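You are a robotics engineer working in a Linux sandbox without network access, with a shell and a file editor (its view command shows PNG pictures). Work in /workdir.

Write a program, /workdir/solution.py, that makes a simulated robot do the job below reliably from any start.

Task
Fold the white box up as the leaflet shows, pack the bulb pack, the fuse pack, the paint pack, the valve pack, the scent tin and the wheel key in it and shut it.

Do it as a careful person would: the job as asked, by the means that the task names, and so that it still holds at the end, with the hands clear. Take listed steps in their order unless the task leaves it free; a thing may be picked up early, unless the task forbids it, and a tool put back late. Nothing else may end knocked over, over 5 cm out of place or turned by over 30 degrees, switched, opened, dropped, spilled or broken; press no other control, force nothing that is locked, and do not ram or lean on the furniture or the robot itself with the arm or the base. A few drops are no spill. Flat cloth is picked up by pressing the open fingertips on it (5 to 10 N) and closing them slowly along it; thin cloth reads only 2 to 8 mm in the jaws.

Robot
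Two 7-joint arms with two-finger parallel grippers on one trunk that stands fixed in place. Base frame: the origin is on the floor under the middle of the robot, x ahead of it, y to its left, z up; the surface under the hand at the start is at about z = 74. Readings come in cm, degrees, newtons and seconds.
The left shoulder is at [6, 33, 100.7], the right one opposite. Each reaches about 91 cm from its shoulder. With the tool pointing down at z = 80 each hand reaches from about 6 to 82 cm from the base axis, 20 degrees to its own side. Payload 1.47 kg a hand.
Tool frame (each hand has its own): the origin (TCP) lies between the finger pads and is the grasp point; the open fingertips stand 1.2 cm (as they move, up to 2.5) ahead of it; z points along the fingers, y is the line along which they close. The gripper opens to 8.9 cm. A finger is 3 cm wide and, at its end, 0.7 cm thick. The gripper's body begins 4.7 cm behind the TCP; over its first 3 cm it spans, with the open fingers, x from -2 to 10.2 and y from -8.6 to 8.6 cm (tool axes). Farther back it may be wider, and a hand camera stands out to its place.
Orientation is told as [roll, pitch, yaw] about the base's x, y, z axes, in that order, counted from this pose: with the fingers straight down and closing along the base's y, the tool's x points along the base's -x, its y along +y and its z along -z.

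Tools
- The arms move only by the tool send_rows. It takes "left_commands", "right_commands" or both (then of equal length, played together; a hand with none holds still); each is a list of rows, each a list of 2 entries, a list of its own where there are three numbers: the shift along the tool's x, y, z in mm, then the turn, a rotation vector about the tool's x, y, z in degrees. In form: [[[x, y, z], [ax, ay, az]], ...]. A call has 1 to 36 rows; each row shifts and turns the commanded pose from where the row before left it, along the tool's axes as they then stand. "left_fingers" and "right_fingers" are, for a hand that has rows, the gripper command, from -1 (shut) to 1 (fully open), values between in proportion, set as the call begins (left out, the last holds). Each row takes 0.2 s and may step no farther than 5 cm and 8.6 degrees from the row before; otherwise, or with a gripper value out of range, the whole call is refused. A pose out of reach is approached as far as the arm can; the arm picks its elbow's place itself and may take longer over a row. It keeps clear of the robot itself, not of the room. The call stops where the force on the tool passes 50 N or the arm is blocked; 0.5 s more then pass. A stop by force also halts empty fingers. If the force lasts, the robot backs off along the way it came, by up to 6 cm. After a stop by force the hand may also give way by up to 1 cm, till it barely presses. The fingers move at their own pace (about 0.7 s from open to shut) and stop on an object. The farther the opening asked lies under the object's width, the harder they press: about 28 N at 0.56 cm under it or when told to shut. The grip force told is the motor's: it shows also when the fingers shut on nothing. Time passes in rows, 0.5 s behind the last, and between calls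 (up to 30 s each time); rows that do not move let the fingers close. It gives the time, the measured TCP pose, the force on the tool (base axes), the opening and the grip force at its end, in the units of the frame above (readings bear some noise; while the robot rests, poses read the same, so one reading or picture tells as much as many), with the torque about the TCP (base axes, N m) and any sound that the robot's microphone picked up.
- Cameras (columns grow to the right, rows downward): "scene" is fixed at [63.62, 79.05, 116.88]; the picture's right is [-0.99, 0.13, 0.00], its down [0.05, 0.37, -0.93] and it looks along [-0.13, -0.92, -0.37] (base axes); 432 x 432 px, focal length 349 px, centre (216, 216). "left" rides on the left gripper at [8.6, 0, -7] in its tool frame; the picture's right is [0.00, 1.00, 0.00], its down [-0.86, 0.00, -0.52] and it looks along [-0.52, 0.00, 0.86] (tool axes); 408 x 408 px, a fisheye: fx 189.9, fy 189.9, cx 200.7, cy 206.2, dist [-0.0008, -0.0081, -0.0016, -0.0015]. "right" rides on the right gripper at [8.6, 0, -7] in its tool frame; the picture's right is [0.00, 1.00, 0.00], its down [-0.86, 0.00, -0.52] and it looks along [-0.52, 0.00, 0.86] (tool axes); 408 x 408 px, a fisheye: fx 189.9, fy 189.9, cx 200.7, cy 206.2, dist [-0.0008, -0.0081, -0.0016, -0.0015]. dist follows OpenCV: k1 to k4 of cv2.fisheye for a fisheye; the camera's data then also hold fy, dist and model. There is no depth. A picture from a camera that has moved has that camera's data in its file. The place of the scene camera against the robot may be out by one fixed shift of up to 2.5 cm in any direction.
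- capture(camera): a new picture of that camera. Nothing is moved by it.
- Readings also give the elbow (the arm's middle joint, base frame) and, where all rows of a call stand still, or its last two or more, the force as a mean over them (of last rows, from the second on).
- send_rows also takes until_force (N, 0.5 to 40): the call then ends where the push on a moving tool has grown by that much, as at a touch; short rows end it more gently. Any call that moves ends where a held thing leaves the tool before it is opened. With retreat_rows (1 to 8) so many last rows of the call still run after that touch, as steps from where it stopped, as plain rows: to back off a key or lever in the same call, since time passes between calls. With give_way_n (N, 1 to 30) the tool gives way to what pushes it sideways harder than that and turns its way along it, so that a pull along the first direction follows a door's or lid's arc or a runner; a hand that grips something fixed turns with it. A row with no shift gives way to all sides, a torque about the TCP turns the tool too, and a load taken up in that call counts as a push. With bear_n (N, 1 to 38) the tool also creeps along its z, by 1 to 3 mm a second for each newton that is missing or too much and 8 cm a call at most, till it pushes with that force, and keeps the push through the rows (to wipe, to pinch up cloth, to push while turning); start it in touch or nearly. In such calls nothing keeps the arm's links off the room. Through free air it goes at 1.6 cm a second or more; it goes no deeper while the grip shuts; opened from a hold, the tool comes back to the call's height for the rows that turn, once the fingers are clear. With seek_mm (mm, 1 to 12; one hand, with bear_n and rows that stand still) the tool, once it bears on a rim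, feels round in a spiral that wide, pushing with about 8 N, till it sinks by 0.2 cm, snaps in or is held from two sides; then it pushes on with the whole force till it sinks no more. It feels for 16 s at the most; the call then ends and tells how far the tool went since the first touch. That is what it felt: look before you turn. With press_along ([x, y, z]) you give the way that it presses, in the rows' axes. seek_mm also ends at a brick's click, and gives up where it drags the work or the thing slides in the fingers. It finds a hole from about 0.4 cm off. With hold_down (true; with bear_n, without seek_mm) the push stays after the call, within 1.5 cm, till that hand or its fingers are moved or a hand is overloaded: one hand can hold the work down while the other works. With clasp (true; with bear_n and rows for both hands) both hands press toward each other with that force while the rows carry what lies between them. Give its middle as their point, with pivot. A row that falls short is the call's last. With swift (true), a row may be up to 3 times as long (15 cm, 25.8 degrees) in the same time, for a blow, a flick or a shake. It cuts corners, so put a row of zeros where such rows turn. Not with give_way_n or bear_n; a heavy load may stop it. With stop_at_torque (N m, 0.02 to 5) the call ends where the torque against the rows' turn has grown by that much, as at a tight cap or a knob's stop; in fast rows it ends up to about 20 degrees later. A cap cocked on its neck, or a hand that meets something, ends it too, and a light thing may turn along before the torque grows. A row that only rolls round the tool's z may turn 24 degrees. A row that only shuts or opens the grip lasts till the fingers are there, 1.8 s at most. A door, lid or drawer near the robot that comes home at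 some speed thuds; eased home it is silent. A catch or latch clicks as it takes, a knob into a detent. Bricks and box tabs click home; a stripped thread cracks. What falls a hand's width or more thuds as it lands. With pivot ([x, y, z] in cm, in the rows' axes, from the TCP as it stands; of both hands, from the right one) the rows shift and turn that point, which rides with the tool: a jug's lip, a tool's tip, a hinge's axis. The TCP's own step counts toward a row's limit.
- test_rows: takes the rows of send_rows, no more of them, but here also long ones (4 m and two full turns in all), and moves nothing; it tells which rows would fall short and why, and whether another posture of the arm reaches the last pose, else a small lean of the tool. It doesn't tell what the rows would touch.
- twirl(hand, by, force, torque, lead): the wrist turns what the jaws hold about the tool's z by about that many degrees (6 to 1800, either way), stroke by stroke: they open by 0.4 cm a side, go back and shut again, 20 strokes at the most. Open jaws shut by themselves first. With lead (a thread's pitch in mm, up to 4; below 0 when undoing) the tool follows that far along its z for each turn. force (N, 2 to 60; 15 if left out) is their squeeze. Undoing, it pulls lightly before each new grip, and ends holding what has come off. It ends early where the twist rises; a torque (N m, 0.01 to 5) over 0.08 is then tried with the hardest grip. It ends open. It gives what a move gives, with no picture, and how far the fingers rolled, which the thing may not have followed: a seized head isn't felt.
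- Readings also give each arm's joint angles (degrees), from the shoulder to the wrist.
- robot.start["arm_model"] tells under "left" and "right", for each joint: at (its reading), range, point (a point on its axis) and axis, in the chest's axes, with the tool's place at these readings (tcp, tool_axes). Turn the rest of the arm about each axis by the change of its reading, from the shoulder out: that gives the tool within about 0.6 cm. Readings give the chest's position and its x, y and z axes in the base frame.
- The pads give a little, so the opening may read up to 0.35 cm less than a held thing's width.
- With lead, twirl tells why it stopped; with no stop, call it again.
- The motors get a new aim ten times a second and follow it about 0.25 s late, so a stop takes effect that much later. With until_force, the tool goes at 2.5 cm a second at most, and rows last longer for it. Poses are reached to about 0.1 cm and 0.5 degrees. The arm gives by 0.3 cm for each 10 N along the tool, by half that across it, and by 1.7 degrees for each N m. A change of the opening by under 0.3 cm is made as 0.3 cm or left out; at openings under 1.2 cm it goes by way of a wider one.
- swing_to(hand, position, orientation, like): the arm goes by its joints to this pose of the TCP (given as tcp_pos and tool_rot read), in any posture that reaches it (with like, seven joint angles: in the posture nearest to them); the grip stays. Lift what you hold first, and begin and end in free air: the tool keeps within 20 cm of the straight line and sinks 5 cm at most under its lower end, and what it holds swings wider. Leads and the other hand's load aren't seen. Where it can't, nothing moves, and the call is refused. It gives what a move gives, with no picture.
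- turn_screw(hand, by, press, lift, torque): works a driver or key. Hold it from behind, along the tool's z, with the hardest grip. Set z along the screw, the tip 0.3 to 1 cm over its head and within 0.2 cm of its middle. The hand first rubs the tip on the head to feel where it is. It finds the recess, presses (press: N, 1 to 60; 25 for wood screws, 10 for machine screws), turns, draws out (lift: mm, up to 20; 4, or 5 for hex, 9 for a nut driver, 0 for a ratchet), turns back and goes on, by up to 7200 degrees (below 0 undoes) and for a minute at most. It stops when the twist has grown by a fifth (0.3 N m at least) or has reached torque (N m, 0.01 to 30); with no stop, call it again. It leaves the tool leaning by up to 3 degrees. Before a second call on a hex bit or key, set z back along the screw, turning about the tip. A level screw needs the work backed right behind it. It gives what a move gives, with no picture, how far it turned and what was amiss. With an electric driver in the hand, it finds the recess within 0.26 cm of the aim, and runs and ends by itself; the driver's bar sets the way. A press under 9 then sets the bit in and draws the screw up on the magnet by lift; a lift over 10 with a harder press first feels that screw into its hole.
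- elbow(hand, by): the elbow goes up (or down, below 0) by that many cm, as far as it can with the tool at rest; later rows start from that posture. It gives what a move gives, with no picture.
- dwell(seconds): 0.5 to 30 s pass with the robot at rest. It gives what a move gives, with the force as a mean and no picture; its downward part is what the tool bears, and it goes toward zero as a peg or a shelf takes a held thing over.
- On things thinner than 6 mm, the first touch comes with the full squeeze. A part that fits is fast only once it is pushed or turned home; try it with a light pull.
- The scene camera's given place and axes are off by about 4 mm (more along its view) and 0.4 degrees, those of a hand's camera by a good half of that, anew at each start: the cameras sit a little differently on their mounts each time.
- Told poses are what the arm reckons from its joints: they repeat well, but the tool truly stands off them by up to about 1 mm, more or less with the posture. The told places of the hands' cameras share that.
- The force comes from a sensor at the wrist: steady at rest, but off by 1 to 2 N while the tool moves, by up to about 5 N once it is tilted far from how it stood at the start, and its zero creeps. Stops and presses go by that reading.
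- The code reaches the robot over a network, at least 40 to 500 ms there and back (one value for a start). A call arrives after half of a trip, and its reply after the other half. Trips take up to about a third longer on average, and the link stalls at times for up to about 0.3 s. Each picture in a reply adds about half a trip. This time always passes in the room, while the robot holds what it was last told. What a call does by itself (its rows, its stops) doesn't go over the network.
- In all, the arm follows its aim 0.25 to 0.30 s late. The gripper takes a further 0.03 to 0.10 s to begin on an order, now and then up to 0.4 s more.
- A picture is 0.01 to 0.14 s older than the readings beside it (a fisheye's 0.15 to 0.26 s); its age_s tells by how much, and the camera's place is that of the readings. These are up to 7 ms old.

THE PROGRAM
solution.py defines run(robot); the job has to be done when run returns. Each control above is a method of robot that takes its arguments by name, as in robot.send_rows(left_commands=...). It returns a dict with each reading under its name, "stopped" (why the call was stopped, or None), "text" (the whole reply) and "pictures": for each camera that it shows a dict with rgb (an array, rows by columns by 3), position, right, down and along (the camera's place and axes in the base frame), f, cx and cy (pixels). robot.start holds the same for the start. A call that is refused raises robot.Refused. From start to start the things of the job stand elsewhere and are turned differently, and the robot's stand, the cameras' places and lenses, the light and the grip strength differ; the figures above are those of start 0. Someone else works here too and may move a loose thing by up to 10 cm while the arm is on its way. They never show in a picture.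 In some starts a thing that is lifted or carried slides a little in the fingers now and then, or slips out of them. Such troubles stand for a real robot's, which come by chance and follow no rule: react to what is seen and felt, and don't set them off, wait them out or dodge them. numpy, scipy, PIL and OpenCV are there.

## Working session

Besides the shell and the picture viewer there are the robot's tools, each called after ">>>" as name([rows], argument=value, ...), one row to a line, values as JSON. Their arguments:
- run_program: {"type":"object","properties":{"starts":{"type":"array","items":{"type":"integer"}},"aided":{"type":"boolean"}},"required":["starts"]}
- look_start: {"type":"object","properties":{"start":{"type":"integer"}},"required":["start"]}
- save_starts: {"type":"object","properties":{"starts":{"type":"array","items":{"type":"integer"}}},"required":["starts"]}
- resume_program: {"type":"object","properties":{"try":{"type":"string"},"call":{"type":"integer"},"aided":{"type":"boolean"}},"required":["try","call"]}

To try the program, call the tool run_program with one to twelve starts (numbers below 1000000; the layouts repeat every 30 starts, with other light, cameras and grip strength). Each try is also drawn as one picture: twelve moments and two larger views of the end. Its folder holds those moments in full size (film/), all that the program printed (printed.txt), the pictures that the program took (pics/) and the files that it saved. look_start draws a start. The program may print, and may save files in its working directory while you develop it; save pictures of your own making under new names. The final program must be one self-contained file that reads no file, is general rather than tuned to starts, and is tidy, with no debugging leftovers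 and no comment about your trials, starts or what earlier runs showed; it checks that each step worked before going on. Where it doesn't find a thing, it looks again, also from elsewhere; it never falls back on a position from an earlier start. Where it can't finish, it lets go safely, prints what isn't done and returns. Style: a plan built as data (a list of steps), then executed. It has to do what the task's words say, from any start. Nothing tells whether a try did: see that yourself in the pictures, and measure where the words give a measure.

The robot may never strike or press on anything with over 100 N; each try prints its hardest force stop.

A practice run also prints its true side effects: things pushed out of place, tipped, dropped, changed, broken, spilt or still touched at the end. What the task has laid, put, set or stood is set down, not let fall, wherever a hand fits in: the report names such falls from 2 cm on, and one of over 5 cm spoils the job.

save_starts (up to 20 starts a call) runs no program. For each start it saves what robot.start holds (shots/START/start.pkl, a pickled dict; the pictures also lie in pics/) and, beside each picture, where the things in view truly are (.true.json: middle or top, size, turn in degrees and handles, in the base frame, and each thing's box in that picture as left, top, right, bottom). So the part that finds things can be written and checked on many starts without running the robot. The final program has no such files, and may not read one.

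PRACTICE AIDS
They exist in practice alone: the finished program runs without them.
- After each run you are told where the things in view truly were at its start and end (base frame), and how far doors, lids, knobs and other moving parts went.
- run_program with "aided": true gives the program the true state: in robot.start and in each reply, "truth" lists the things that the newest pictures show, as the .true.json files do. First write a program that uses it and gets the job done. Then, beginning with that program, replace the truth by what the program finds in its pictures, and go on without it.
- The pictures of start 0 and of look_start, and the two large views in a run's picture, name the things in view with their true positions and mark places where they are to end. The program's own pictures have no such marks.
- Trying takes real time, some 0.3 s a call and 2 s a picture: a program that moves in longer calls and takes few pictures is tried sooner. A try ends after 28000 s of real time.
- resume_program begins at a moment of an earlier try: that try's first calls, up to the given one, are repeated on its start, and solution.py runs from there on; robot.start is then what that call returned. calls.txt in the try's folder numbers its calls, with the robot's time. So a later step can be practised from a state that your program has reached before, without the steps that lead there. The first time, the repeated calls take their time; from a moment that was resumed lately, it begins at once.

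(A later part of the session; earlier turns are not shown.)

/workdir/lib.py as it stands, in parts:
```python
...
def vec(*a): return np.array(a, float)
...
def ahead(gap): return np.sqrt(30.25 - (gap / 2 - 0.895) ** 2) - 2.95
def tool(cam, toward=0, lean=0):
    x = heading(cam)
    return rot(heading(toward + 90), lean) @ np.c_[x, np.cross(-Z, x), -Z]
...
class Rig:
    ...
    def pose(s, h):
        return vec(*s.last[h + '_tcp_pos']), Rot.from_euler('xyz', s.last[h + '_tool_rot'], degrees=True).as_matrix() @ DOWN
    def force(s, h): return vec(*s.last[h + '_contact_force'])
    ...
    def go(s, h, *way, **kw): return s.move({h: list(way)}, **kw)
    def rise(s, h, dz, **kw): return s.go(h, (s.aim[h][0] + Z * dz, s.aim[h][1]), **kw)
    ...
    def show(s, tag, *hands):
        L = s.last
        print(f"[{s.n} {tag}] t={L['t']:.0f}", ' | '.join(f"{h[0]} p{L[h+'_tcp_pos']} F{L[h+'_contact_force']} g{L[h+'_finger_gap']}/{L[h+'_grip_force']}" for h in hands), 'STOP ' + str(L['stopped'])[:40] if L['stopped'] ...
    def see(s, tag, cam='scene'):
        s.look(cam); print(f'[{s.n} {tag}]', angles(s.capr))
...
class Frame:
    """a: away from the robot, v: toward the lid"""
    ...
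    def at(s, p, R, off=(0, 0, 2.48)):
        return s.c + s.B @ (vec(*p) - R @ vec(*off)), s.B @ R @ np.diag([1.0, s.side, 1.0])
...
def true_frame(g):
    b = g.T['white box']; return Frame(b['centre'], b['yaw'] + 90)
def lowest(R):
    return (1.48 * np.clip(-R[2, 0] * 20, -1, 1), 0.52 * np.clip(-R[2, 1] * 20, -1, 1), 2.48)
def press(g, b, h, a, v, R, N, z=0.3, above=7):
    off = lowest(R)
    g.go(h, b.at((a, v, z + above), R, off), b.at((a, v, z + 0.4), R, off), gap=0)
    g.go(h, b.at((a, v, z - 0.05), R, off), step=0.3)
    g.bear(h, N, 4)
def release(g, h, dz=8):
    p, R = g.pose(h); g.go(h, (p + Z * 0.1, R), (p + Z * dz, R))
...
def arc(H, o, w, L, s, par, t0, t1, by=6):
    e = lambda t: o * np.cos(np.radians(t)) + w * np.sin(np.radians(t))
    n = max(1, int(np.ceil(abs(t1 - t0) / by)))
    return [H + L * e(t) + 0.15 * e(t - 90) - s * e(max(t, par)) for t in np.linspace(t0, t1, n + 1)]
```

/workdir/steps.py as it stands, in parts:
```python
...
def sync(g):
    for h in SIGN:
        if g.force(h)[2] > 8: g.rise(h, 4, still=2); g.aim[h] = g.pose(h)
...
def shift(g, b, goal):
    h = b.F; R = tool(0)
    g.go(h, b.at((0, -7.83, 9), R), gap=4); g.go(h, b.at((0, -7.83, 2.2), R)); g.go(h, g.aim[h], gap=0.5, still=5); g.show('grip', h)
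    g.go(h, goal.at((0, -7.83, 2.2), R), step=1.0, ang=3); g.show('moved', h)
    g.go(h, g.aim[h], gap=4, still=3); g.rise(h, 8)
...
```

```bash
cd /workdir; sed -n 260,266p runs/038_start28/calls.txt
cat >> steps.py <<'EOF'

def back_wall(g, b, r=7.0, top=60):
    h = b.L; R = tool(0, 180, 38); up = -R[:, 2]
    g.go(h, b.at((0, 34, 14), tool(0, 90, 10)), b.at((-15, 22, 12), R, FORE))
    g.go(b.F, b.at((0, 0, 14), tool(0, -90, 25)))
    press(g, b, b.F, -1, 3, tool(0, -90, 25), 28)
    def P(t):
        e = vec(0, np.cos(np.radians(t)), np.sin(np.radians(t))); n = vec(0, e[2], -e[1])
        return b.at(vec(-9.85, 8.16, 0.15) + r * e + 0.15 * n + Y * 0.6 * e[2] - up * 2.2, R, FORE)
    g.go(h, b.at((-13, 8.16 + r, 4), R, FORE), b.at((-11.5, 8.16 + r, -2.4), R, FORE), P(-4))
    t0 = -4
    for t in (20, 40, top):
        g.go(h, *[P(u) for u in np.linspace(t0, t, 7)[1:]], step=1.0, still=2); t0 = t; g.show('raised', h, b.F); g.see('raised', b.F)
    g.last = g.r.dwell(seconds=4); g.n += 1
    g.go(h, *[P(u) for u in np.linspace(top - 8, 15, 5)], b.at((-14, 8.16 + r, 2), R, FORE), b.at((-17, 20, 18), R, FORE)); g.see('free', b.F)
def lid_up(g, b, t0=25, top=96, wait=10):
    h = b.L; R = tool(0, 90, 50); off = (0, 0.52, 2.48)
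    P = lambda t: b.at(arc(vec(0, 8.16, 0.15), Y, Z, 20.1, np.interp(t, (25, 50), (2.5, 4.5)), 40, t, t)[0], R, off)
    g.go(h, b.at((-12, 34, 18), tool(0, 90, 20)), b.at((0, 33, 8), R, off), P(t0))
    for t in (50, 75, 90, top):
        g.go(h, *[P(u) for u in np.linspace(t0, t, 5)[1:]], step=1.5, still=1); t0 = t; g.show('lid %d' % t, h, b.F); g.see('', b.F)
    g.last = g.r.dwell(seconds=wait); g.n += 1
    g.go(h, *[P(u) for u in np.linspace(top - 8, 40, 6)], b.at((0, 32, 16), R, off)); g.see('free', b.F)
    release(g, b.F, 10)
def shut(g, b):
    h = b.L; R = tool(0, 90, 35); off = (0, 0.52, 2.48)
    P = lambda t: b.at(arc(vec(0, 8.16, 0.15), Y, Z, 20.1, 4.0, 55, t, t)[0], R, off)
    Q = lambda t: b.at(arc(vec(0, 8.16, 4.96), Y, Z, 15.3, 4.0, 55, t, t)[0], R, off if t < 125 else lowest(R))
    g.go(h, b.at((0, 32, 14), R, off), gap=0)
    press(g, b, b.F, 0, -7.95, tool(0, -90, 40), 18, z=5.1, above=4); g.show('fence', b.F)
    g.go(h, *[P(t) for t in np.linspace(40, 90, 10)], step=2.0); g.show('up', h); g.see('up', b.F)
    t0 = 90
    for t in (115, 130, 145, 160, 167, 172):
        g.go(h, *[Q(u) for u in np.linspace(t0, t, 5)[1:]], step=1.2); t0 = t; g.show('shut %d' % t, h, b.F); g.see('', b.F)
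        if np.linalg.norm(g.force(h)) > 15: raise RuntimeError('jam')
    p, Rf = g.pose(b.F); g.go(b.F, (p + Z * 0.1, Rf), (p + Z * 1.5 - b.B[:, 1] * 3, Rf), (p + Z * 5 - b.B[:, 1] * 8, Rf))
    for t in (176, 180, 182, 184):
        g.go(h, Q(t), step=0.5, still=1); g.show('shut %d' % t, h); g.see('', b.F)
        if g.force(h)[2] > 15: break
    release(g, h, 6); g.see('free', b.F); g.last = g.r.dwell(seconds=10); g.see('free', b.F)
EOF
cat > f7.py <<'EOF'
def main(g):
    b = true_frame(g); sync(g); g.rise(b.F, 8)
    back_wall(g, b); b = true_frame(g)
    lid_up(g, b); b = true_frame(g)
    shift(g, b, Frame(b.c + X * 4.5, 90)); g.see('moved', b.F); b = true_frame(g)
    shut(g, b); g.see('end')
EOF
cat lib.py steps.py f7.py > solution.py
```

```text
260 512.6 s dwell
261 515.7 s send_rows
262 515.9 s capture
263 517.4 s send_rows
264 518.7 s send_rows
265 520.7 s send_rows
266 522.2 s send_rows
```

>>> resume_program(try="038_start28", call=263, aided=true)

```text
start 28: the program ran to its end; ended at 550 s after 20 calls; force stops 1, the hardest at 50 N; side effects: ws kit is still touched; ws kit flap is still touched; picture: runs/039_start28/film.png
truly, at the start (base frame, cm): white box middle [57.4, -12.4, 74.1], turned 5.0 degrees; bulb pack middle [68.1, -48.5, 75.7], turned -125.0 degrees; white box inside top [57.4, -12.2, 74.3], turned 5.0 degrees; fuse pack middle [79.0, -26.8, 75.0], turned -150.0 degrees; paint pack middle [61.0, -44.0, 75.3], turned 77.0 degrees; valve pack middle [66.8, 36.3, 75.1], turned 30.0 degrees; scent tin middle [54.1, 28.3, 75.3], turned -149.0 degrees; wheel key middle [69.3, 25.7, 75.8], turned 4.0 degrees; white box left front ear middle [45.8, -24.2, 74.1], turned to -0.0 degrees (shut 90.0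, open 0.0); white box front wall middle [58.3, -23.0, 74.1], turned to -0.0 degrees (shut 90.0, open 0.0); white box left side middle [44.8, -13.5, 74.1], turned to 0.0 degrees (shut 90.0, open 0.0); white box wall top middle [58.5, -25.7, 74.1], turned to -0.0 degrees (shut 90.0, open 0.0); white box inner wall middle [58.8, -28.4, 74.1], turned to -0.0 degrees (shut 90.0, open 0.0); white box left lid wing middle [44.0, 7.4, 74.1], turned to 0.0 degrees (shut 90.0, open 0.0); white box lid flap middle [54.7, 17.7, 74.1], turned to 0.0 degrees (shut 90.0, open 0.0); white box lid middle [55.5, 8.1, 74.1], turned to 0.0 degrees (shut 90.0, open 0.0)
truly, at the end (base frame, cm): white box middle [47.2, -10.6, 74.1], turned -2.0 degrees; white box inside top [47.2, -10.5, 74.3], turned -2.0 degrees; fuse pack middle [79.0, -26.8, 75.0], turned -150.0 degrees; valve pack middle [66.8, 36.3, 75.1], turned 30.0 degrees; scent tin middle [54.1, 28.3, 75.3], turned -149.0 degrees; wheel key middle [69.3, 25.7, 75.8], turned 4.0 degrees; white box lid flap middle [47.9, 12.7, 85.7], turned to 108.5 degrees (shut 90.0, open 0.0); white box back wall middle [47.5, -0.1, 74.7], turned to 13.9 degrees (shut 90.0, open 0.0); white box left back ear middle [39.9, -2.2, 76.6], turned to 81.8 degrees (shut 90.0, open 0.0); white box lid middle [47.7, 8.3, 79.9], turned to 23.3 degrees (shut 90.0, open 0.0); white box right back ear middle [54.9, -2.7, 76.6], turned to 83.8 degrees (shut 90.0, open 0.0); white box left side middle [37.0, -10.4, 76.6], turned to 89.1 degrees (shut 90.0, open 0.0); white box inner wall middle [47.0, -18.1, 76.6], turned to 89.6 degrees (shut 90.0, open 0.0); white box wall top middle [47.0, -18.5, 79.0], turned to 89.6 degrees (shut 90.0, open 0.0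); white box right side middle [57.4, -10.9, 76.6], turned to 89.2 degrees (shut 90.0, open 0.0); white box front wall middle [47.0, -18.8, 76.6], turned to 89.4 degrees (shut 90.0, open 0.0)
truly, parts that move: white box left front ear turns from 90 (shut) to 0 (open) degrees: -0 at the start, -0 to -0 on the way, -0 at the end; white box front wall turns from 90 (shut) to 0 (open) degrees: -0 at the start, -0 to 89.4 on the way, 89.4 at the end; white box left side turns from 90 (shut) to 0 (open) degrees: 0 at the start, 0 to 89.2 on the way, 89.1 at the end; white box wall top turns from 90 (shut) to 0 (open) degrees: -0 at the start, -0 to 89.6 on the way, 89.6 at the end; white box inner wall turns from 90 (shut) to 0 (open) degrees: -0 at the start, -0 to 89.6 on the way, 89.6 at the end; white box left lid wing turns from 90 (shut) to 0 (open) degrees: 0 at the start, 0 to 89.5 on the way, 89.3 at the end; white box lid flap turns from 90 (shut) to 0 (open) degrees: 0 at the start, 0 to 172 on the way, 108.5 at the end; white box lid turns from 90 (shut) to 0 (open) degrees: 0 at the start, -0.3 to 23.3 on the way, 23.3 at the end
[9 raised] t=532 l p[35.87, 6.09, 75.61] F[-2.7, 1.7, -3.0] g0.0/16.3 | r p[46.2, -6.55, 76.52] F[-1.1, -0.8, 28.4] g0.0/16.0 
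[10 raised] box[47.2, -9.0, 74.1] y0.0 t0 IW=90 WT=90 FW=89 LBE=82 LW=90 RBE=84 LS=89 RS=89 BW=16
[11 raised] t=535 l p[35.81, 5.12, 77.81] F[-3.1, 1.7, -3.1] g0.0/16.4 | r p[46.21, -6.55, 76.52] F[-0.9, -0.7, 28.4] g0.0/16.6 
[12 raised] box[47.2, -9.0, 74.1] y0.0 t0 IW=90 WT=90 FW=89 LBE=84 LW=90 RBE=84 LS=89 RS=89 BW=36
[13 raised] t=537 l p[35.87, 3.48, 79.44] F[-4.3, 4.3, -0.2] g0.0/16.3 | r p[46.22, -6.55, 76.52] F[-0.9, -0.8, 28.5] g0.0/15.9 
[14 raised] box[47.2, -9.0, 74.1] y0.0 t0 IW=90 WT=90 FW=89 LBE=87 LW=90 RBE=87 LS=89 RS=89 BW=56
[17 free] box[47.2, -9.0, 74.1] y0.0 t0 IW=90 WT=90 FW=89 LBE=82 LW=89 RBE=84 LS=89 RS=89 BW=23
   !! 19 stopped in row 5 (left hand): the force on the tool passed its limit at 50 N (the readings are from after the stop); the commanded pose is now the measured one
[19 fail] t=550 l p[47.81, 16.22, 85.04] F[0.1, 2.4, 0.9] g0.0/16.4 STOP stopped in row 5 (left hand): the force 
ERR short
[20 err] box[47.2, -10.6, 74.1] y-2.0 t0 IW=90 WT=90 FW=89 LBE=82 RBE=84 LS=89 RS=89 FL=109 LID=23 BW=14
```

```bash
cd /workdir; tail -8 runs/039_start28/calls.txt
cat >> steps.py <<'EOF'

def lid_up(g, b, t0=12, top=96, wait=10):
    h = b.L; R = tool(0, 90, 58); off = (0, 0.52, 2.48)
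    P = lambda t: b.at(arc(vec(0, 8.16, 0.15), Y, Z, 20.1, 2.5, 32, t, t)[0], R, off)
    g.go(h, b.at((-12, 34, 18), tool(0, 90, 20)), b.at((0, 33, 7), R, off), P(t0))
    for t in (50, 75, 90, top):
        g.go(h, *[P(u) for u in np.linspace(t0, t, 7)[1:]], step=1.5, still=1); t0 = t; g.show('lid %d' % t, h, b.F); g.see('', b.F)
    g.last = g.r.dwell(seconds=wait); g.n += 1
    g.go(h, *[P(u) for u in np.linspace(top - 8, 35, 6)], b.at((0, 32, 16), R, off)); g.see('free', b.F)
    release(g, b.F, 10)
def shut(g, b):
    h = b.L; off = (0, 0.52, 2.48); R = tool(0, 90, 50)
    P = lambda t: b.at(arc(vec(0, 8.16, 0.15), Y, Z, 20.1, np.interp(t, (60, 90), (2.5, 4)), 40, t, t)[0], R, off)
    def Q(t):
        R = tool(0, 90, np.interp(t, (90, 140), (50, 25)))
        return b.at(arc(vec(0, 8.16, 4.96), Y, Z, 15.3, 4.0, 55, t, t)[0], R, off if t < 125 else lowest(R))
    g.go(h, b.at((0, 32, 14), R, off), P(35), gap=0)
    press(g, b, b.F, 0, -7.95, tool(0, -90, 40), 18, z=5.1, above=4); g.show('fence', b.F)
    g.go(h, *[P(t) for t in np.linspace(40, 90, 10)], step=2.0); g.show('up', h); g.see('up', b.F)
    t0 = 90
    for t in (115, 130, 145, 160, 167, 172):
        g.go(h, *[Q(u) for u in np.linspace(t0, t, 5)[1:]], step=1.2); t0 = t; g.show('shut %d' % t, h, b.F); g.see('', b.F)
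        if np.linalg.norm(g.force(h)) > 15: raise RuntimeError('jam')
    p, Rf = g.pose(b.F); g.go(b.F, (p + Z * 0.1, Rf), (p + Z * 1.5 - b.B[:, 1] * 3, Rf), (p + Z * 5 - b.B[:, 1] * 8, Rf))
    for t in (176, 180, 182, 184):
        g.go(h, Q(t), step=0.5, still=1); g.show('shut %d' % t, h); g.see('', b.F)
        if g.force(h)[2] > 15: break
    release(g, h, 6); g.see('free', b.F); g.last = g.r.dwell(seconds=10); g.see('free', b.F)
EOF
cat > f7.py <<'EOF'
def main(g):
    b = true_frame(g); sync(g)
    press(g, b, b.F, -1, 3, tool(0, -90, 25), 28, above=2)
    lid_up(g, b); b = true_frame(g)
    shift(g, b, Frame(b.c + X * 4.5, 90)); g.see('moved', b.F); b = true_frame(g)
    shut(g, b); g.see('end')
EOF
cat lib.py steps.py f7.py > solution.py
```

```text
276 537.1 s send_rows
277 537.3 s capture
278 542.0 s dwell
279 545.1 s send_rows
280 545.2 s capture
281 548.7 s send_rows
282 550.3 s send_rows
283 550.4 s capture
```

>>> resume_program(try="039_start28", call=280, aided=true)

```text
start 28: the program ran to its end; ended at 630 s after 58 calls; force stops 0; side effects: ws kit lid is still touched; picture: runs/040_start28/film.png
truly, at the start (base frame, cm): white box middle [57.4, -12.4, 74.1], turned 5.0 degrees; bulb pack middle [68.1, -48.5, 75.7], turned -125.0 degrees; white box inside top [57.4, -12.2, 74.3], turned 5.0 degrees; fuse pack middle [79.0, -26.8, 75.0], turned -150.0 degrees; paint pack middle [61.0, -44.0, 75.3], turned 77.0 degrees; valve pack middle [66.8, 36.3, 75.1], turned 30.0 degrees; scent tin middle [54.1, 28.3, 75.3], turned -149.0 degrees; wheel key middle [69.3, 25.7, 75.8], turned 4.0 degrees; white box left front ear middle [45.8, -24.2, 74.1], turned to -0.0 degrees (shut 90.0, open 0.0); white box front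 wall middle [58.3, -23.0, 74.1], turned to -0.0 degrees (shut 90.0, open 0.0); white box left side middle [44.8, -13.5, 74.1], turned to 0.0 degrees (shut 90.0, open 0.0); white box wall top middle [58.5, -25.7, 74.1], turned to -0.0 degrees (shut 90.0, open 0.0); white box inner wall middle [58.8, -28.4, 74.1], turned to -0.0 degrees (shut 90.0, open 0.0); white box left lid wing middle [44.0, 7.4, 74.1], turned to 0.0 degrees (shut 90.0, open 0.0); white box lid flap middle [54.7, 17.7, 74.1], turned to 0.0 degrees (shut 90.0, open 0.0); white box lid middle [55.5, 8.1, 74.1], turned to 0.0 degrees (shut 90.0, open 0.0)
truly, at the end (base frame, cm): white box middle [51.3, -9.5, 74.1], turned 0.0 degrees; bulb pack middle [68.1, -48.5, 75.7], turned -125.0 degrees; white box inside top [51.3, -9.3, 74.3], turned 0.0 degrees; fuse pack middle [79.0, -26.8, 75.0], turned -150.0 degrees; paint pack middle [61.0, -44.0, 75.3], turned 77.0 degrees; valve pack middle [66.8, 36.3, 75.1], turned 30.0 degrees; scent tin middle [54.1, 28.3, 75.3], turned -149.0 degrees; wheel key middle [69.3, 25.7, 75.8], turned 4.0 degrees; white box lid flap middle [51.3, -15.1, 83.5], turned to 103.0 degrees (shut 90.0, open 0.0); white box lid middle [51.3, -7.8, 82.2], turned to 70.5 degrees (shut 90.0, open 0.0); white box wall top middle [51.3, -17.3, 79.0], turned to 88.4 degrees (shut 90.0, open 0.0); white box inner wall middle [51.3, -16.9, 76.6], turned to 90.7 degrees (shut 90.0, open 0.0); white box right lid wing middle [60.9, -8.8, 80.6], turned to 94.2 degrees (shut 90.0, open 0.0); white box front wall middle [51.3, -17.6, 76.6], turned to 89.4 degrees (shut 90.0, open 0.0); white box left lid wing middle [41.6, -8.9, 80.6], turned to 89.3 degrees (shut 90.0, open 0.0);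 white box right side middle [61.5, -9.4, 76.6], turned to 89.5 degrees (shut 90.0, open 0.0)
truly, parts that move: white box left front ear turns from 90 (shut) to 0 (open) degrees: -0 at the start, -0 to -0 on the way, -0 at the end; white box front wall turns from 90 (shut) to 0 (open) degrees: -0 at the start, -0 to 90.3 on the way, 89.4 at the end; white box left side turns from 90 (shut) to 0 (open) degrees: 0 at the start, 0 to 89.5 on the way, 89.5 at the end; white box wall top turns from 90 (shut) to 0 (open) degrees: -0 at the start, -0 to 89.6 on the way, 88.4 at the end; white box inner wall turns from 90 (shut) to 0 (open) degrees: -0 at the start, -0 to 90.9 on the way, 90.7 at the end; white box left lid wing turns from 90 (shut) to 0 (open) degrees: 0 at the start, 0 to 89.5 on the way, 89.3 at the end; white box lid flap turns from 90 (shut) to 0 (open) degrees: 0 at the start, 0 to 103.4 on the way, 103 at the end; white box lid turns from 90 (shut) to 0 (open) degrees: 0 at the start, -0.4 to 92.4 on the way, 70.5 at the end
 FL=103 LID=0
[30 fence] t=596 r p[51.31, -18.44, 81.12] F[-0.2, 1.1, 17.1] g0.0/16.6 
[31 up] t=599 l p[51.38, 1.24, 91.55] F[-0.5, 0.8, 0.1] g0.0/16.6 
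[32 up] box[51.3, -9.3, 74.3] y0.0 t1 IW=91 WT=88 FW=89 LW=89 RW=94 RS=89 FL=103 LID=5
[33 shut 115] t=601 l p[51.4, -3.77, 91.02] F[-0.5, 1.5, 0.8] g0.0/16.8 | r p[51.33, -18.59, 81.11] F[-0.4, -0.7, 17.6] g0.0/15.6 
[34 ] box[51.3, -9.3, 74.4] y0.0 t2 IW=91 WT=88 FW=89 LW=89 RW=94 FL=103 LID=22 BW=90
[35 shut 130] t=603 l p[51.44, -7.51, 90.26] F[0.1, 1.8, 0.6] g0.0/16.5 | r p[51.33, -18.81, 81.12] F[-1.6, -3.6, 18.4] g0.0/16.0 
[36 ] box[51.3, -9.3, 74.8] y0.0 t5 IW=91 WT=88 FW=90 LW=89 RW=94 FL=103 LID=38 BW=90
[37 shut 145] t=605 l p[51.41, -9.75, 88.06] F[0.0, 1.5, 1.0] g0.0/15.9 | r p[51.34, -18.66, 81.12] F[-0.5, -1.5, 17.7] g0.0/16.2 
[38 ] box[51.3, -9.3, 74.5] y0.0 t2 IW=91 WT=88 FW=89 LW=89 RW=94 FL=103 LID=54 BW=90
[39 shut 160] t=607 l p[51.45, -11.14, 85.51] F[0.0, 0.9, 0.8] g0.0/16.3 | r p[51.33, -18.56, 81.13] F[-0.1, 0.1, 17.5] g0.0/16.1 
[40 ] box[51.3, -9.3, 74.3] y0.0 t1 IW=91 WT=88 FW=89 LW=89 RW=94 RS=89 FL=103 LID=69 BW=90
[41 shut 167] t=608 l p[51.43, -11.55, 84.19] F[-0.5, 0.4, 1.3] g0.0/16.4 | r p[51.31, -18.48, 81.11] F[0.3, 0.7, 17.1] g0.0/16.3 
[42 ] box[51.3, -9.3, 74.2] y0.0 t0 IW=91 WT=88 FW=89 LW=89 RW=94 RS=89 FL=103 LID=76 BW=90
[43 shut 172] t=610 l p[51.44, -11.73, 83.31] F[-0.1, 0.7, 2.8] g0.0/15.9 | r p[51.31, -18.47, 81.11] F[0.2, 0.8, 17.1] g0.0/15.9 
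[44 ] box[51.3, -9.3, 74.1] y0.0 t0 IW=91 WT=88 FW=89 LW=89 RW=94 RS=89 FL=103 LID=80 BW=90
[46 shut 176] t=613 l p[51.45, -11.89, 82.43] F[-0.5, -0.2, 1.4] g0.0/15.4 
[47 ] box[51.3, -9.4, 74.1] y0.0 t0 IW=91 WT=88 FW=89 LW=89 RW=94 RS=89 FL=103 LID=85 BW=90
[48 shut 180] t=614 l p[51.47, -11.89, 81.62] F[-0.2, -0.2, 1.1] g0.0/15.8 
[49 ] box[51.3, -9.4, 74.1] y0.0 t0 IW=91 WT=88 FW=89 LW=89 RW=94 LS=89 RS=89 FL=103 LID=89
[50 shut 182] t=616 l p[51.46, -11.9, 81.27] F[-0.5, -0.2, 1.7] g0.0/16.1 
[51 ] box[51.3, -9.4, 74.1] y0.0 t0 IW=91 WT=88 FW=89 LW=89 RW=94 LS=89 RS=89 FL=103 LID=91
[52 shut 184] t=617 l p[51.48, -11.9, 80.91] F[-0.2, -0.2, 2.1] g0.0/16.2 
[53 ] box[51.3, -9.4, 74.1] y0.0 t0 IW=91 WT=88 FW=89 LW=89 RW=94 LS=90 RS=90 FL=103 LID=92
[55 free] box[51.3, -9.5, 74.1] y0.0 t0 IW=91 WT=88 FW=89 LW=89 RW=94 RS=90 FL=103 LID=71
[56 free] box[51.3, -9.5, 74.1] y0.0 t0 IW=91 WT=88 FW=89 LW=89 RW=94 RS=90 FL=103 LID=70
[57 end] box[51.3, -9.5, 74.1] y0.0 t0 IW=91 WT=88 FW=89 LW=89 RW=94 RS=90 FL=103 LID=70
```

```bash
cd /workdir; head -16 runs/040_start28/printed.txt | cut -c1-200; sed -n 331,335p runs/040_start28/calls.txt
cat > f7.py <<'EOF'
def main(g):
    b = true_frame(g); h = b.L
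    for k in range(9):
        g.rise(h, -0.25, still=2); g.show('press', h); g.see('', b.F)
        if g.force(h)[2] > 28: break
    release(g, h, 1.5); g.see('up', b.F)
    release(g, h, 12); g.see('up', b.F); g.last = g.r.dwell(seconds=10); g.see('free', b.F); g.see('end')
EOF
cat lib.py steps.py f7.py > solution.py
```

```text
[7 lid 50] t=558 l p[47.22, 12.95, 88.43] F[-0.6, 0.5, -0.7] g0.0/16.3 | r p[46.23, -6.64, 76.54] F[-0.9, -0.5, 28.9] g0.0/16.0 
[8 ] box[46.9, -9.3, 74.1] y0.0 t0 IW=90 WT=90 LBE=86 RBE=86 LS=89 FL=103 LID=6 BW=47
[9 lid 75] t=560 l p[47.25, 6.17, 92.05] F[-0.3, 0.8, -0.8] g0.0/16.2 | r p[46.24, -6.64, 76.54] F[-0.9, -0.7, 29.1] g0.0/16.3 
[10 ] box[46.9, -9.3, 74.1] y0.0 t0 IW=90 WT=90 LBE=88 RBE=88 LS=89 FL=103 LID=9 BW=68
[11 lid 90] t=562 l p[47.23, 1.63, 92.72] F[-0.6, 1.0, -0.1] g0.0/16.0 | r p[46.24, -6.65, 76.54] F[-0.9, -0.7, 29.0] g0.0/16.0 
[12 ] box[46.9, -9.3, 74.1] y0.0 t0 IW=90 WT=90 LBE=89 RBE=89 LS=89 FL=103 LID=9 BW=82
[13 lid 96] t=565 l p[47.28, -0.18, 92.58] F[-0.2, 0.6, 0.6] g0.0/15.8 | r p[46.24, -6.65, 76.54] F[-0.8, -0.6, 28.8] g0.0/15.8 
[14 ] box[46.9, -9.3, 74.1] y0.0 t0 IW=90 WT=90 LBE=90 RBE=90 LS=89 FL=103 LID=9 BW=88
[17 free] box[46.9, -9.3, 74.1] y0.0 t0 IW=90 WT=90 LBE=85 RBE=85 LS=89 RS=89 FL=103 BW=42
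[21 grip] t=585 r p[46.89, -17.18, 78.7] F[0.4, -0.4, -0.1] g0.95/9.8 
[22 moved] t=586 r p[51.41, -17.15, 78.72] F[0.1, -0.4, 0.3] g0.95/10.5 
[25 moved] box[51.3, -9.3, 74.1] y0.0 t0 IW=91 WT=88 FW=89 RBE=85 LS=89 RS=89 FL=103 LID=0
[30 fence] t=596 r p[51.31, -18.44, 81.12] F[-0.2, 1.1, 17.1] g0.0/16.6 
[31 up] t=599 l p[51.38, 1.24, 91.55] F[-0.5, 0.8, 0.1] g0.0/16.6 
[32 up] box[51.3, -9.3, 74.3] y0.0 t1 IW=91 WT=88 FW=89 LW=89 RW=94 RS=89 FL=103 LID=5
[33 shut 115] t=601 l p[51.4, -3.77, 91.02] F[-0.5, 1.5, 0.8] g0.0/16.8 | r p[51.33, -18.59, 81.11] F[-0.4, -0.7, 17.6] g0.0/15.6 
331 615.7 s capture
332 616.8 s send_rows
333 616.9 s capture
334 618.4 s send_rows
335 618.5 s capture
```

>>> resume_program(try="040_start28", call=333, aided=true)

```text
start 28: the program ran to its end; ended at 644 s after 25 calls; force stops 0; side effects: none; picture: runs/041_start28/film.png
truly, at the start (base frame, cm): white box middle [57.4, -12.4, 74.1], turned 5.0 degrees; bulb pack middle [68.1, -48.5, 75.7], turned -125.0 degrees; white box inside top [57.4, -12.2, 74.3], turned 5.0 degrees; fuse pack middle [79.0, -26.8, 75.0], turned -150.0 degrees; paint pack middle [61.0, -44.0, 75.3], turned 77.0 degrees; valve pack middle [66.8, 36.3, 75.1], turned 30.0 degrees; scent tin middle [54.1, 28.3, 75.3], turned -149.0 degrees; wheel key middle [69.3, 25.7, 75.8], turned 4.0 degrees; white box left front ear middle [45.8, -24.2, 74.1], turned to -0.0 degrees (shut 90.0, open 0.0); white box front wall middle [58.3, -23.0, 74.1], turned to -0.0 degrees (shut 90.0, open 0.0); white box left side middle [44.8, -13.5, 74.1], turned to 0.0 degrees (shut 90.0, open 0.0); white box wall top middle [58.5, -25.7, 74.1], turned to -0.0 degrees (shut 90.0, open 0.0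); white box inner wall middle [58.8, -28.4, 74.1], turned to -0.0 degrees (shut 90.0, open 0.0); white box left lid wing middle [44.0, 7.4, 74.1], turned to 0.0 degrees (shut 90.0, open 0.0); white box lid flap middle [54.7, 17.7, 74.1], turned to 0.0 degrees (shut 90.0, open 0.0); white box lid middle [55.5, 8.1, 74.1], turned to 0.0 degrees (shut 90.0, open 0.0)
truly, at the end (base frame, cm): white box middle [51.4, -9.5, 74.1], turned 0.0 degrees; white box inside top [51.4, -9.3, 74.3], turned 0.0 degrees; fuse pack middle [79.0, -26.8, 75.0], turned -150.0 degrees; valve pack middle [66.8, 36.3, 75.1], turned 30.0 degrees; scent tin middle [54.1, 28.3, 75.3], turned -149.0 degrees; wheel key middle [69.3, 25.7, 75.8], turned 4.0 degrees; white box lid flap middle [51.4, -4.3, 91.6], turned to 103.1 degrees (shut 90.0, open 0.0); white box wall top middle [51.4, -17.4, 79.0], turned to 88.4 degrees (shut 90.0, open 0.0); white box front wall middle [51.4, -17.7, 76.6], turned to 89.4 degrees (shut 90.0, open 0.0); white box inner wall middle [51.4, -17.0, 76.6], turned to 90.7 degrees (shut 90.0, open 0.0); white box lid middle [51.4, -0.5, 85.2], turned to 55.4 degrees (shut 90.0, open 0.0); white box right lid wing middle [60.9, -2.3, 85.0], turned to 94.2 degrees (shut 90.0, open 0.0); white box left lid wing middle [41.6, -2.3, 85.0], turned to 89.3 degrees (shut 90.0, open 0.0); white box right side middle [61.5, -9.5, 76.6], turned to 89.5 degrees (shut 90.0, open 0.0); white box left side middle [41.2, -9.5, 76.6], turned to 89.5 degrees (shut 90.0, open 0.0); white box right back ear middle [58.8, -1.5, 76.6], turned to 86.6 degrees (shut 90.0, open 0.0)
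truly, parts that move: white box left front ear turns from 90 (shut) to 0 (open) degrees: -0 at the start, -0 to -0 on the way, -0 at the end; white box front wall turns from 90 (shut) to 0 (open) degrees: -0 at the start, -0 to 90.3 on the way, 89.4 at the end; white box left side turns from 90 (shut) to 0 (open) degrees: 0 at the start, 0 to 89.5 on the way, 89.5 at the end; white box wall top turns from 90 (shut) to 0 (open) degrees: -0 at the start, -0 to 89.6 on the way, 88.4 at the end; white box inner wall turns from 90 (shut) to 0 (open) degrees: -0 at the start, -0 to 90.9 on the way, 90.7 at the end; white box left lid wing turns from 90 (shut) to 0 (open) degrees: 0 at the start, 0 to 89.3 on the way, 89.3 at the end; white box lid flap turns from 90 (shut) to 0 (open) degrees: 0 at the start, 0 to 103.8 on the way, 103.1 at the end; white box lid turns from 90 (shut) to 0 (open) degrees: 0 at the start, -0.4 to 92.4 on the way, 55.4 at the end
[1 press] t=618 l p[51.47, -11.89, 80.85] F[-1.2, 1.3, 5.2] g0.0/16.6 
[2 ] box[51.3, -9.4, 74.1] y0.0 t0 IW=91 WT=88 FW=89 LW=89 RW=94 LS=90 RS=90 FL=103 LID=92
[3 press] t=620 l p[51.49, -11.91, 80.84] F[-1.8, 2.3, 8.0] g0.0/17.0 
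[4 ] box[51.3, -9.4, 74.1] y0.0 t0 IW=91 WT=88 FW=89 LW=89 RW=94 LS=90 RS=90 FL=103 LID=92
[5 press] t=621 l p[51.51, -11.94, 80.8] F[-1.9, 2.2, 10.6] g0.0/16.2 
[6 ] box[51.3, -9.5, 74.1] y0.0 t0 IW=91 WT=88 FW=89 LW=89 RW=94 LS=90 RS=90 FL=103 LID=92
[7 press] t=623 l p[51.5, -11.9, 80.75] F[-3.1, 4.0, 14.9] g0.0/16.4 
[8 ] box[51.3, -9.5, 74.1] y0.0 t0 IW=91 WT=88 FW=89 LW=89 RW=94 LS=90 RS=90 FL=103 LID=92
[9 press] t=624 l p[51.51, -11.9, 80.74] F[-3.9, 5.3, 17.9] g0.0/16.5 
[10 ] box[51.4, -9.5, 74.1] y0.0 t0 IW=91 WT=88 FW=89 LW=89 RW=94 LS=90 RS=90 FL=104 LID=92
[11 press] t=626 l p[51.52, -11.92, 80.72] F[-4.5, 6.4, 20.9] g0.0/16.3 
[12 ] box[51.4, -9.5, 74.1] y0.0 t0 IW=91 WT=88 FW=89 LW=89 RW=94 LS=90 RS=90 FL=104 LID=92
[13 press] t=627 l p[51.52, -11.98, 80.73] F[-5.4, 7.6, 25.0] g0.0/16.1 
[14 ] box[51.4, -9.5, 74.1] y0.0 t0 IW=91 WT=88 FW=89 LW=89 RW=94 RS=90 FL=104 LID=92 BW=91
[15 press] t=628 l p[51.53, -11.98, 80.72] F[-5.7, 8.2, 27.6] g0.0/16.1 
[16 ] box[51.4, -9.5, 74.1] y0.0 t0 IW=91 WT=88 FW=89 LW=89 RW=94 RS=90 FL=104 LID=92 BW=91
[17 press] t=630 l p[51.54, -11.99, 80.71] F[-7.0, 10.2, 31.7] g0.0/16.2 
[18 ] box[51.4, -9.6, 74.1] y0.0 t0 IW=91 WT=88 FW=89 LW=89 RW=94 RS=90 FL=104 LID=92 BW=91
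[20 up] box[51.4, -9.5, 74.1] y0.0 t0 IW=91 WT=88 FW=89 LW=89 RW=94 LS=90 RS=90 FL=103 LID=88
[22 up] box[51.4, -9.5, 74.1] y0.0 t0 IW=91 WT=88 FW=89 LW=89 RW=94 RS=90 FL=103 LID=55
[23 free] box[51.4, -9.5, 74.1] y0.0 t0 IW=91 WT=88 FW=89 LW=89 RW=94 RS=90 FL=103 LID=55
[24 end] box[51.4, -9.5, 74.1] y0.0 t0 IW=91 WT=88 FW=89 LW=89 RBE=87 RW=94 LS=90 RS=90 FL=103 LID=55
```

```bash
cd /workdir
cat >> steps.py <<'EOF'

def flap(g, b, a0=-8.5, top=112, wait=2):
    h = b.L; R = tool(0, 90, 35); off = (0, 0.52, 2.48); v = 28.27; L = 3.9
    g.go(h, b.at((a0, v + L + 3, 10), R, off), b.at((a0, v + L + 1.6, -1.8), R, off))
    P = lambda t, a: b.at(arc(vec(a, v, 0.15), Y, Z, L, np.interp(t, (20, 55), (1.6, 1.1)), 55, t, t)[0], R, off)
    g.go(h, *[P(t, a0) for t in np.linspace(-6, 66, 12)], step=1.5, still=8)
    g.go(h, P(45, a0), P(20, a0), b.at((a0, v + L + 1.5, 1.0), R, off), b.at((0.5, v + L + 1.5, 1.0), R, off), b.at((0.5, v + L + 1.0, 0.4), R, off))
    g.go(h, *[P(t, 0.5) for t in np.linspace(24, top, 20)], step=1.5); g.show('lifted', h, b.F); g.see('lifted', b.F)
    g.last = g.r.dwell(seconds=wait); g.n += 1
    g.go(h, *[b.at(p, R, off) for p in arc(vec(0.5, v, 0.15), Y, Z, L, 1.1, 55, top, 45, by=12)[1:]], b.at((0, v + 6, 8), R, off)); g.see('free', b.F)
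def lidpt(phi, r, up=0.15):
    c, s = np.cos(np.radians(phi)), np.sin(np.radians(phi))
    return vec(0, 8.16 - r * c + up * s, 4.96 + r * s + up * c)
def shut2(g, b, rest=57):
    h = b.L; G = 6.8; tip = (0, -G / 2, ahead(G)); otip = (0, -G / 2 - 0.52, ahead(G)); R = tool(0, 90, 50)
    P = lambda t: b.at(arc(vec(0, 8.16, 0.15), Y, Z, 20.1, np.interp(t, (60, 90), (2.5, 5)), 40, t, t)[0], R, otip)
    g.go(h, b.at((0, 32, 16), R, otip), P(33), gap=G)
    press(g, b, b.F, 0, -7.85, tool(0, -90, 40), 15, z=5.1, above=4); g.show('fence', b.F)
    g.go(h, *[P(t) for t in np.linspace(40, 90, 10)], step=2.0); g.see('up', b.F)
    def Q(phi, r, lean): return b.at(lidpt(phi, r), tool(0, 90, lean), otip if phi + lean > 90 + 0 and False else (otip if phi > lean else tip))
    g.go(h, *[Q(p, np.interp(p, (45, 90), (7.5, 10.3)), np.interp(p, (45, 90), (40, 50))) for p in np.linspace(85, 40, 12)], step=1.2); g.show('40', h, b.F); g.see('', b.F)
    p, Rf = g.pose(b.F); g.go(b.F, (p + Z * 0.1, Rf), (p + Z * 1.5 - b.B[:, 1] * 3, Rf), (p + Z * 3 - b.B[:, 1] * 8, Rf))
    def V(phi, back=8.36):
        r = 6.0
        for _ in range(1):
            f = lidpt(phi, r); dv = back - f[1]; lean = np.degrees(np.arccos(min(1, dv / G)))
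        return b.at(f, tool(0, 90, lean), tip)
    g.go(h, *[V(p) for p in np.linspace(35, 20, 5)], step=1.0, ang=4, still=2); g.show('20', h); g.see('', b.F)
    Rp = tool(-90); off = (-1.48, 0, 2.48); Hf = lidpt(20, 15.3, 0)
    def T(fl):
        d = np.radians(fl - 20); return b.at(Hf + 3.9 * vec(0, -np.cos(d), -np.sin(d)) + vec(0, -0.15, -1.0), Rp, off)
    g.go(b.F, b.at((0, -14, 9), Rp, off), T(rest - 12))
    for fl in (70, 85, 102):
        g.go(b.F, T(fl - 8), T(fl), step=0.4, still=1); g.show('flap %d' % fl, h, b.F); g.see('', b.L)
    for phi in (14, 9):
        g.go(h, V(phi + 3), V(phi), step=0.4, ang=2, still=1); g.show('phi %d' % phi, h, b.F); g.see('', b.L)
    p, Rf = g.pose(b.F); g.go(b.F, (p - b.B[:, 1] * 4, Rf), (p + Z * 6 - b.B[:, 1] * 8, Rf)); g.see('', b.F)
    for phi in (4, 0, -3, -5, -7):
        g.go(h, V(phi, 8.5), step=0.4, ang=2, still=1); g.show('phi %d' % phi, h); g.see('', b.F)
        if g.force(h)[2] > 14: break
    g.last = g.r.dwell(seconds=5); g.n += 1
    release(g, h, 2); g.see('free', b.F); release(g, h, 12); g.see('free', b.F); g.last = g.r.dwell(seconds=20); g.see('free', b.F)
EOF
cat > f7.py <<'EOF'
def main(g):
    b = true_frame(g); sync(g)
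    press(g, b, b.F, 0.5, 21, tool(0, -80, 25), 28, above=2)
    flap(g, b); release(g, b.F, 10); b = true_frame(g)
    back_wall(g, b, top=52); b = true_frame(g)
    lid_up(g, b); b = true_frame(g)
    shift(g, b, Frame(b.c + X * 4.5, 90)); g.see('moved', b.F); b = true_frame(g)
    shut2(g, b); g.see('end')
EOF
cat lib.py steps.py f7.py > solution.py
```

```text
(no output)
```

>>> resume_program(try="037_start28", call=241, aided=true)

```text
start 28: the program ran to its end; ended at 587 s after 62 calls; force stops 1, the hardest at 56 N; side effects: ws kit lid is still touched; ws kit flap is still touched; picture: runs/042_start28/film.png
truly, at the start (base frame, cm): white box middle [57.4, -12.4, 74.1], turned 5.0 degrees; bulb pack middle [68.1, -48.5, 75.7], turned -125.0 degrees; white box inside top [57.4, -12.2, 74.3], turned 5.0 degrees; fuse pack middle [79.0, -26.8, 75.0], turned -150.0 degrees; paint pack middle [61.0, -44.0, 75.3], turned 77.0 degrees; valve pack middle [66.8, 36.3, 75.1], turned 30.0 degrees; scent tin middle [54.1, 28.3, 75.3], turned -149.0 degrees; wheel key middle [69.3, 25.7, 75.8], turned 4.0 degrees; white box left front ear middle [45.8, -24.2, 74.1], turned to -0.0 degrees (shut 90.0, open 0.0); white box front wall middle [58.3, -23.0, 74.1], turned to -0.0 degrees (shut 90.0, open 0.0); white box left side middle [44.8, -13.5, 74.1], turned to 0.0 degrees (shut 90.0, open 0.0); white box wall top middle [58.5, -25.7, 74.1], turned to -0.0 degrees (shut 90.0, open 0.0); white box inner wall middle [58.8, -28.4, 74.1], turned to -0.0 degrees (shut 90.0, open 0.0); white box left lid wing middle [44.0, 7.4, 74.1], turned to 0.0 degrees (shut 90.0, open 0.0); white box lid flap middle [54.7, 17.7, 74.1], turned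 to 0.0 degrees (shut 90.0, open 0.0); white box lid middle [55.5, 8.1, 74.1], turned to 0.0 degrees (shut 90.0, open 0.0)
truly, at the end (base frame, cm): white box middle [51.8, -9.4, 74.1], turned 0.0 degrees; white box inside top [51.8, -9.2, 74.3], turned 0.0 degrees; fuse pack middle [79.0, -26.8, 75.0], turned -150.0 degrees; valve pack middle [66.8, 36.3, 75.1], turned 30.0 degrees; scent tin middle [54.1, 28.3, 75.3], turned -149.0 degrees; wheel key middle [69.3, 25.7, 75.8], turned 4.0 degrees; white box lid flap middle [51.8, -9.7, 92.5], turned to -22.0 degrees (shut 90.0, open 0.0); white box lid middle [51.8, -4.4, 84.6], turned to 58.8 degrees (shut 90.0, open 0.0); white box wall top middle [51.9, -17.3, 79.0], turned to 88.6 degrees (shut 90.0, open 0.0); white box front wall middle [51.9, -17.6, 76.6], turned to 89.4 degrees (shut 90.0, open 0.0); white box inner wall middle [51.9, -16.9, 76.6], turned to 90.6 degrees (shut 90.0, open 0.0); white box right lid wing middle [61.4, -5.9, 83.7], turned to 92.8 degrees (shut 90.0, open 0.0); white box left lid wing middle [42.1, -6.1, 83.7], turned to 88.9 degrees (shut 90.0, open 0.0); white box back wall middle [51.8, -0.4, 76.4], turned to 69.8 degrees (shut 90.0, open 0.0); white box right back ear middle [59.4, -2.4, 76.5], turned to 109.1 degrees (shut 90.0, open 0.0); white box left back ear middle [44.2, -2.5, 76.5], turned to 108.5 degrees (shut 90.0, open 0.0)
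truly, parts that move: white box left front ear turns from 90 (shut) to 0 (open) degrees: -0 at the start, -0 to -0 on the way, -0 at the end; white box front wall turns from 90 (shut) to 0 (open) degrees: -0 at the start, -0 to 89.5 on the way, 89.4 at the end; white box left side turns from 90 (shut) to 0 (open) degrees: 0 at the start, 0 to 89.7 on the way, 89.7 at the end; white box wall top turns from 90 (shut) to 0 (open) degrees: -0 at the start, -0 to 89.7 on the way, 88.6 at the end; white box inner wall turns from 90 (shut) to 0 (open) degrees: -0 at the start, -0 to 90.8 on the way, 90.6 at the end; white box left lid wing turns from 90 (shut) to 0 (open) degrees: 0 at the start, 0 to 89.5 on the way, 88.9 at the end; white box lid flap turns from 90 (shut) to 0 (open) degrees: 0 at the start, -22 to 97.5 on the way, -22 at the end; white box lid turns from 90 (shut) to 0 (open) degrees: 0 at the start, -0.3 to 60.2 on the way, 58.8 at the end
] F[-4.2, 2.2, -2.8] g0.0/16.2 | r p[46.27, -6.53, 76.55] F[-0.6, 0.5, 27.8] g0.0/16.2 
[25 raised] box[47.2, -9.0, 74.1] y0.0 t0 IW=90 WT=90 FW=89 LBE=84 LW=90 RBE=84 LS=89 RS=89 BW=36
[26 raised] t=521 l p[35.92, 4.35, 78.78] F[-3.5, 2.4, -2.1] g0.0/15.7 | r p[46.28, -6.53, 76.55] F[-0.4, 0.5, 27.7] g0.0/15.7 
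[27 raised] box[47.2, -9.0, 74.1] y0.0 t0 IW=90 WT=90 FW=89 LBE=86 LW=90 RBE=86 LS=89 RS=89 BW=47
[30 free] box[47.2, -9.0, 74.1] y0.0 t0 IW=90 WT=90 FW=89 LBE=82 LW=90 RBE=84 LS=89 RS=89 BW=19
[32 lid 50] t=536 l p[47.19, 12.99, 88.39] F[-0.4, 0.7, -0.7] g0.0/15.9 | r p[46.31, -6.55, 76.55] F[-0.1, 0.3, 27.5] g0.0/15.5 
[33 ] box[47.2, -9.0, 74.1] y0.0 t0 IW=90 WT=90 FW=89 LBE=86 RBE=86 LS=89 FL=52 LID=8 BW=45
[34 lid 75] t=538 l p[47.25, 6.23, 91.97] F[0.0, 0.9, -0.5] g0.0/15.8 | r p[46.31, -6.55, 76.55] F[-0.2, 0.2, 27.7] g0.0/16.1 
[35 ] box[47.2, -9.0, 74.1] y0.0 t0 IW=90 WT=90 FW=89 LBE=88 RBE=88 LS=89 FL=52 LID=10 BW=68
[36 lid 90] t=541 l p[47.26, 1.71, 92.57] F[0.1, 1.0, -0.2] g0.0/16.2 | r p[46.31, -6.55, 76.55] F[0.0, 0.2, 27.4] g0.0/16.2 
[37 ] box[47.2, -9.0, 74.1] y0.0 t0 IW=90 WT=90 FW=89 LBE=89 RBE=89 LS=89 FL=52 LID=10 BW=82
[38 lid 96] t=543 l p[47.24, -0.14, 92.43] F[-0.6, 0.7, 0.5] g0.0/16.3 | r p[46.31, -6.55, 76.55] F[-0.1, 0.2, 27.5] g0.0/16.0 
[39 ] box[47.2, -9.0, 74.1] y0.0 t0 IW=90 WT=90 FW=89 LBE=90 RBE=90 LS=89 FL=52 LID=10 BW=89
[42 free] box[47.2, -9.0, 74.1] y0.0 t0 IW=90 WT=90 FW=89 LBE=85 RBE=85 LS=89 RS=89 FL=52 BW=42
[46 grip] t=564 r p[47.2, -16.82, 78.76] F[-0.4, 0.2, 1.9] g0.95/9.9 
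[47 moved] t=566 r p[51.68, -16.91, 78.75] F[-1.2, -0.7, 3.7] g0.95/9.9 
[50 moved] box[51.6, -9.0, 74.1] y0.0 t0 IW=91 WT=88 FW=89 LW=90 LS=89 RS=89 FL=52 LID=0
[55 fence] t=577 r p[51.58, -18.06, 81.17] F[-0.6, 0.5, 13.6] g0.0/16.0 
[57 up] box[51.6, -9.0, 74.1] y0.0 t0 IW=91 WT=88 FW=89 LW=90 RW=94 LS=89 RS=89 FL=42 LID=4
[58 40] t=583 l p[51.65, -7.71, 90.33] F[-6.7, 11.7, 40.6] g8.93/18.6 | r p[51.58, -18.08, 81.18] F[0.9, 0.5, 12.4] g0.0/15.2 
[59 ] box[51.6, -9.0, 74.1] y0.0 t0 IW=91 WT=89 FW=89 LW=88 RW=94 LS=90 RS=90 FL=3 LID=60
   !! 61 stopped in row 4 (left hand): the force on the tool passed its limit at 56 N (the readings are from after the stop); the commanded pose is now the measured one
[61 fail] t=586 l p[51.89, -8.11, 91.41] F[-1.0, 4.3, 15.5] g7.37/12.0 STOP stopped in row 4 (left hand): the force 
ERR short
[62 err] box[51.8, -9.4, 74.1] y0.0 t0 IW=91 WT=89 FW=89 LBE=108 LW=89 RBE=109 RW=93 FL=-22 LID=59 BW=70
```

```bash
cd /workdir; sed -n 289,292p runs/042_start28/calls.txt
sed -i 's/tip = (0, -G \/ 2, ahead(G)); otip = (0, -G \/ 2 - 0.52, ahead(G))/tip = (0, G \/ 2, ahead(G)); otip = (0, G \/ 2 + 0.52, ahead(G))/' steps.py
cat > f7.py <<'EOF'
def main(g):
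    b = true_frame(g)
    shut2(g, b, 52); g.see('end')
EOF
cat lib.py steps.py f7.py > solution.py
```

```text
289 567.9 s send_rows
290 569.0 s send_rows
291 569.1 s capture
292 571.6 s send_rows
```

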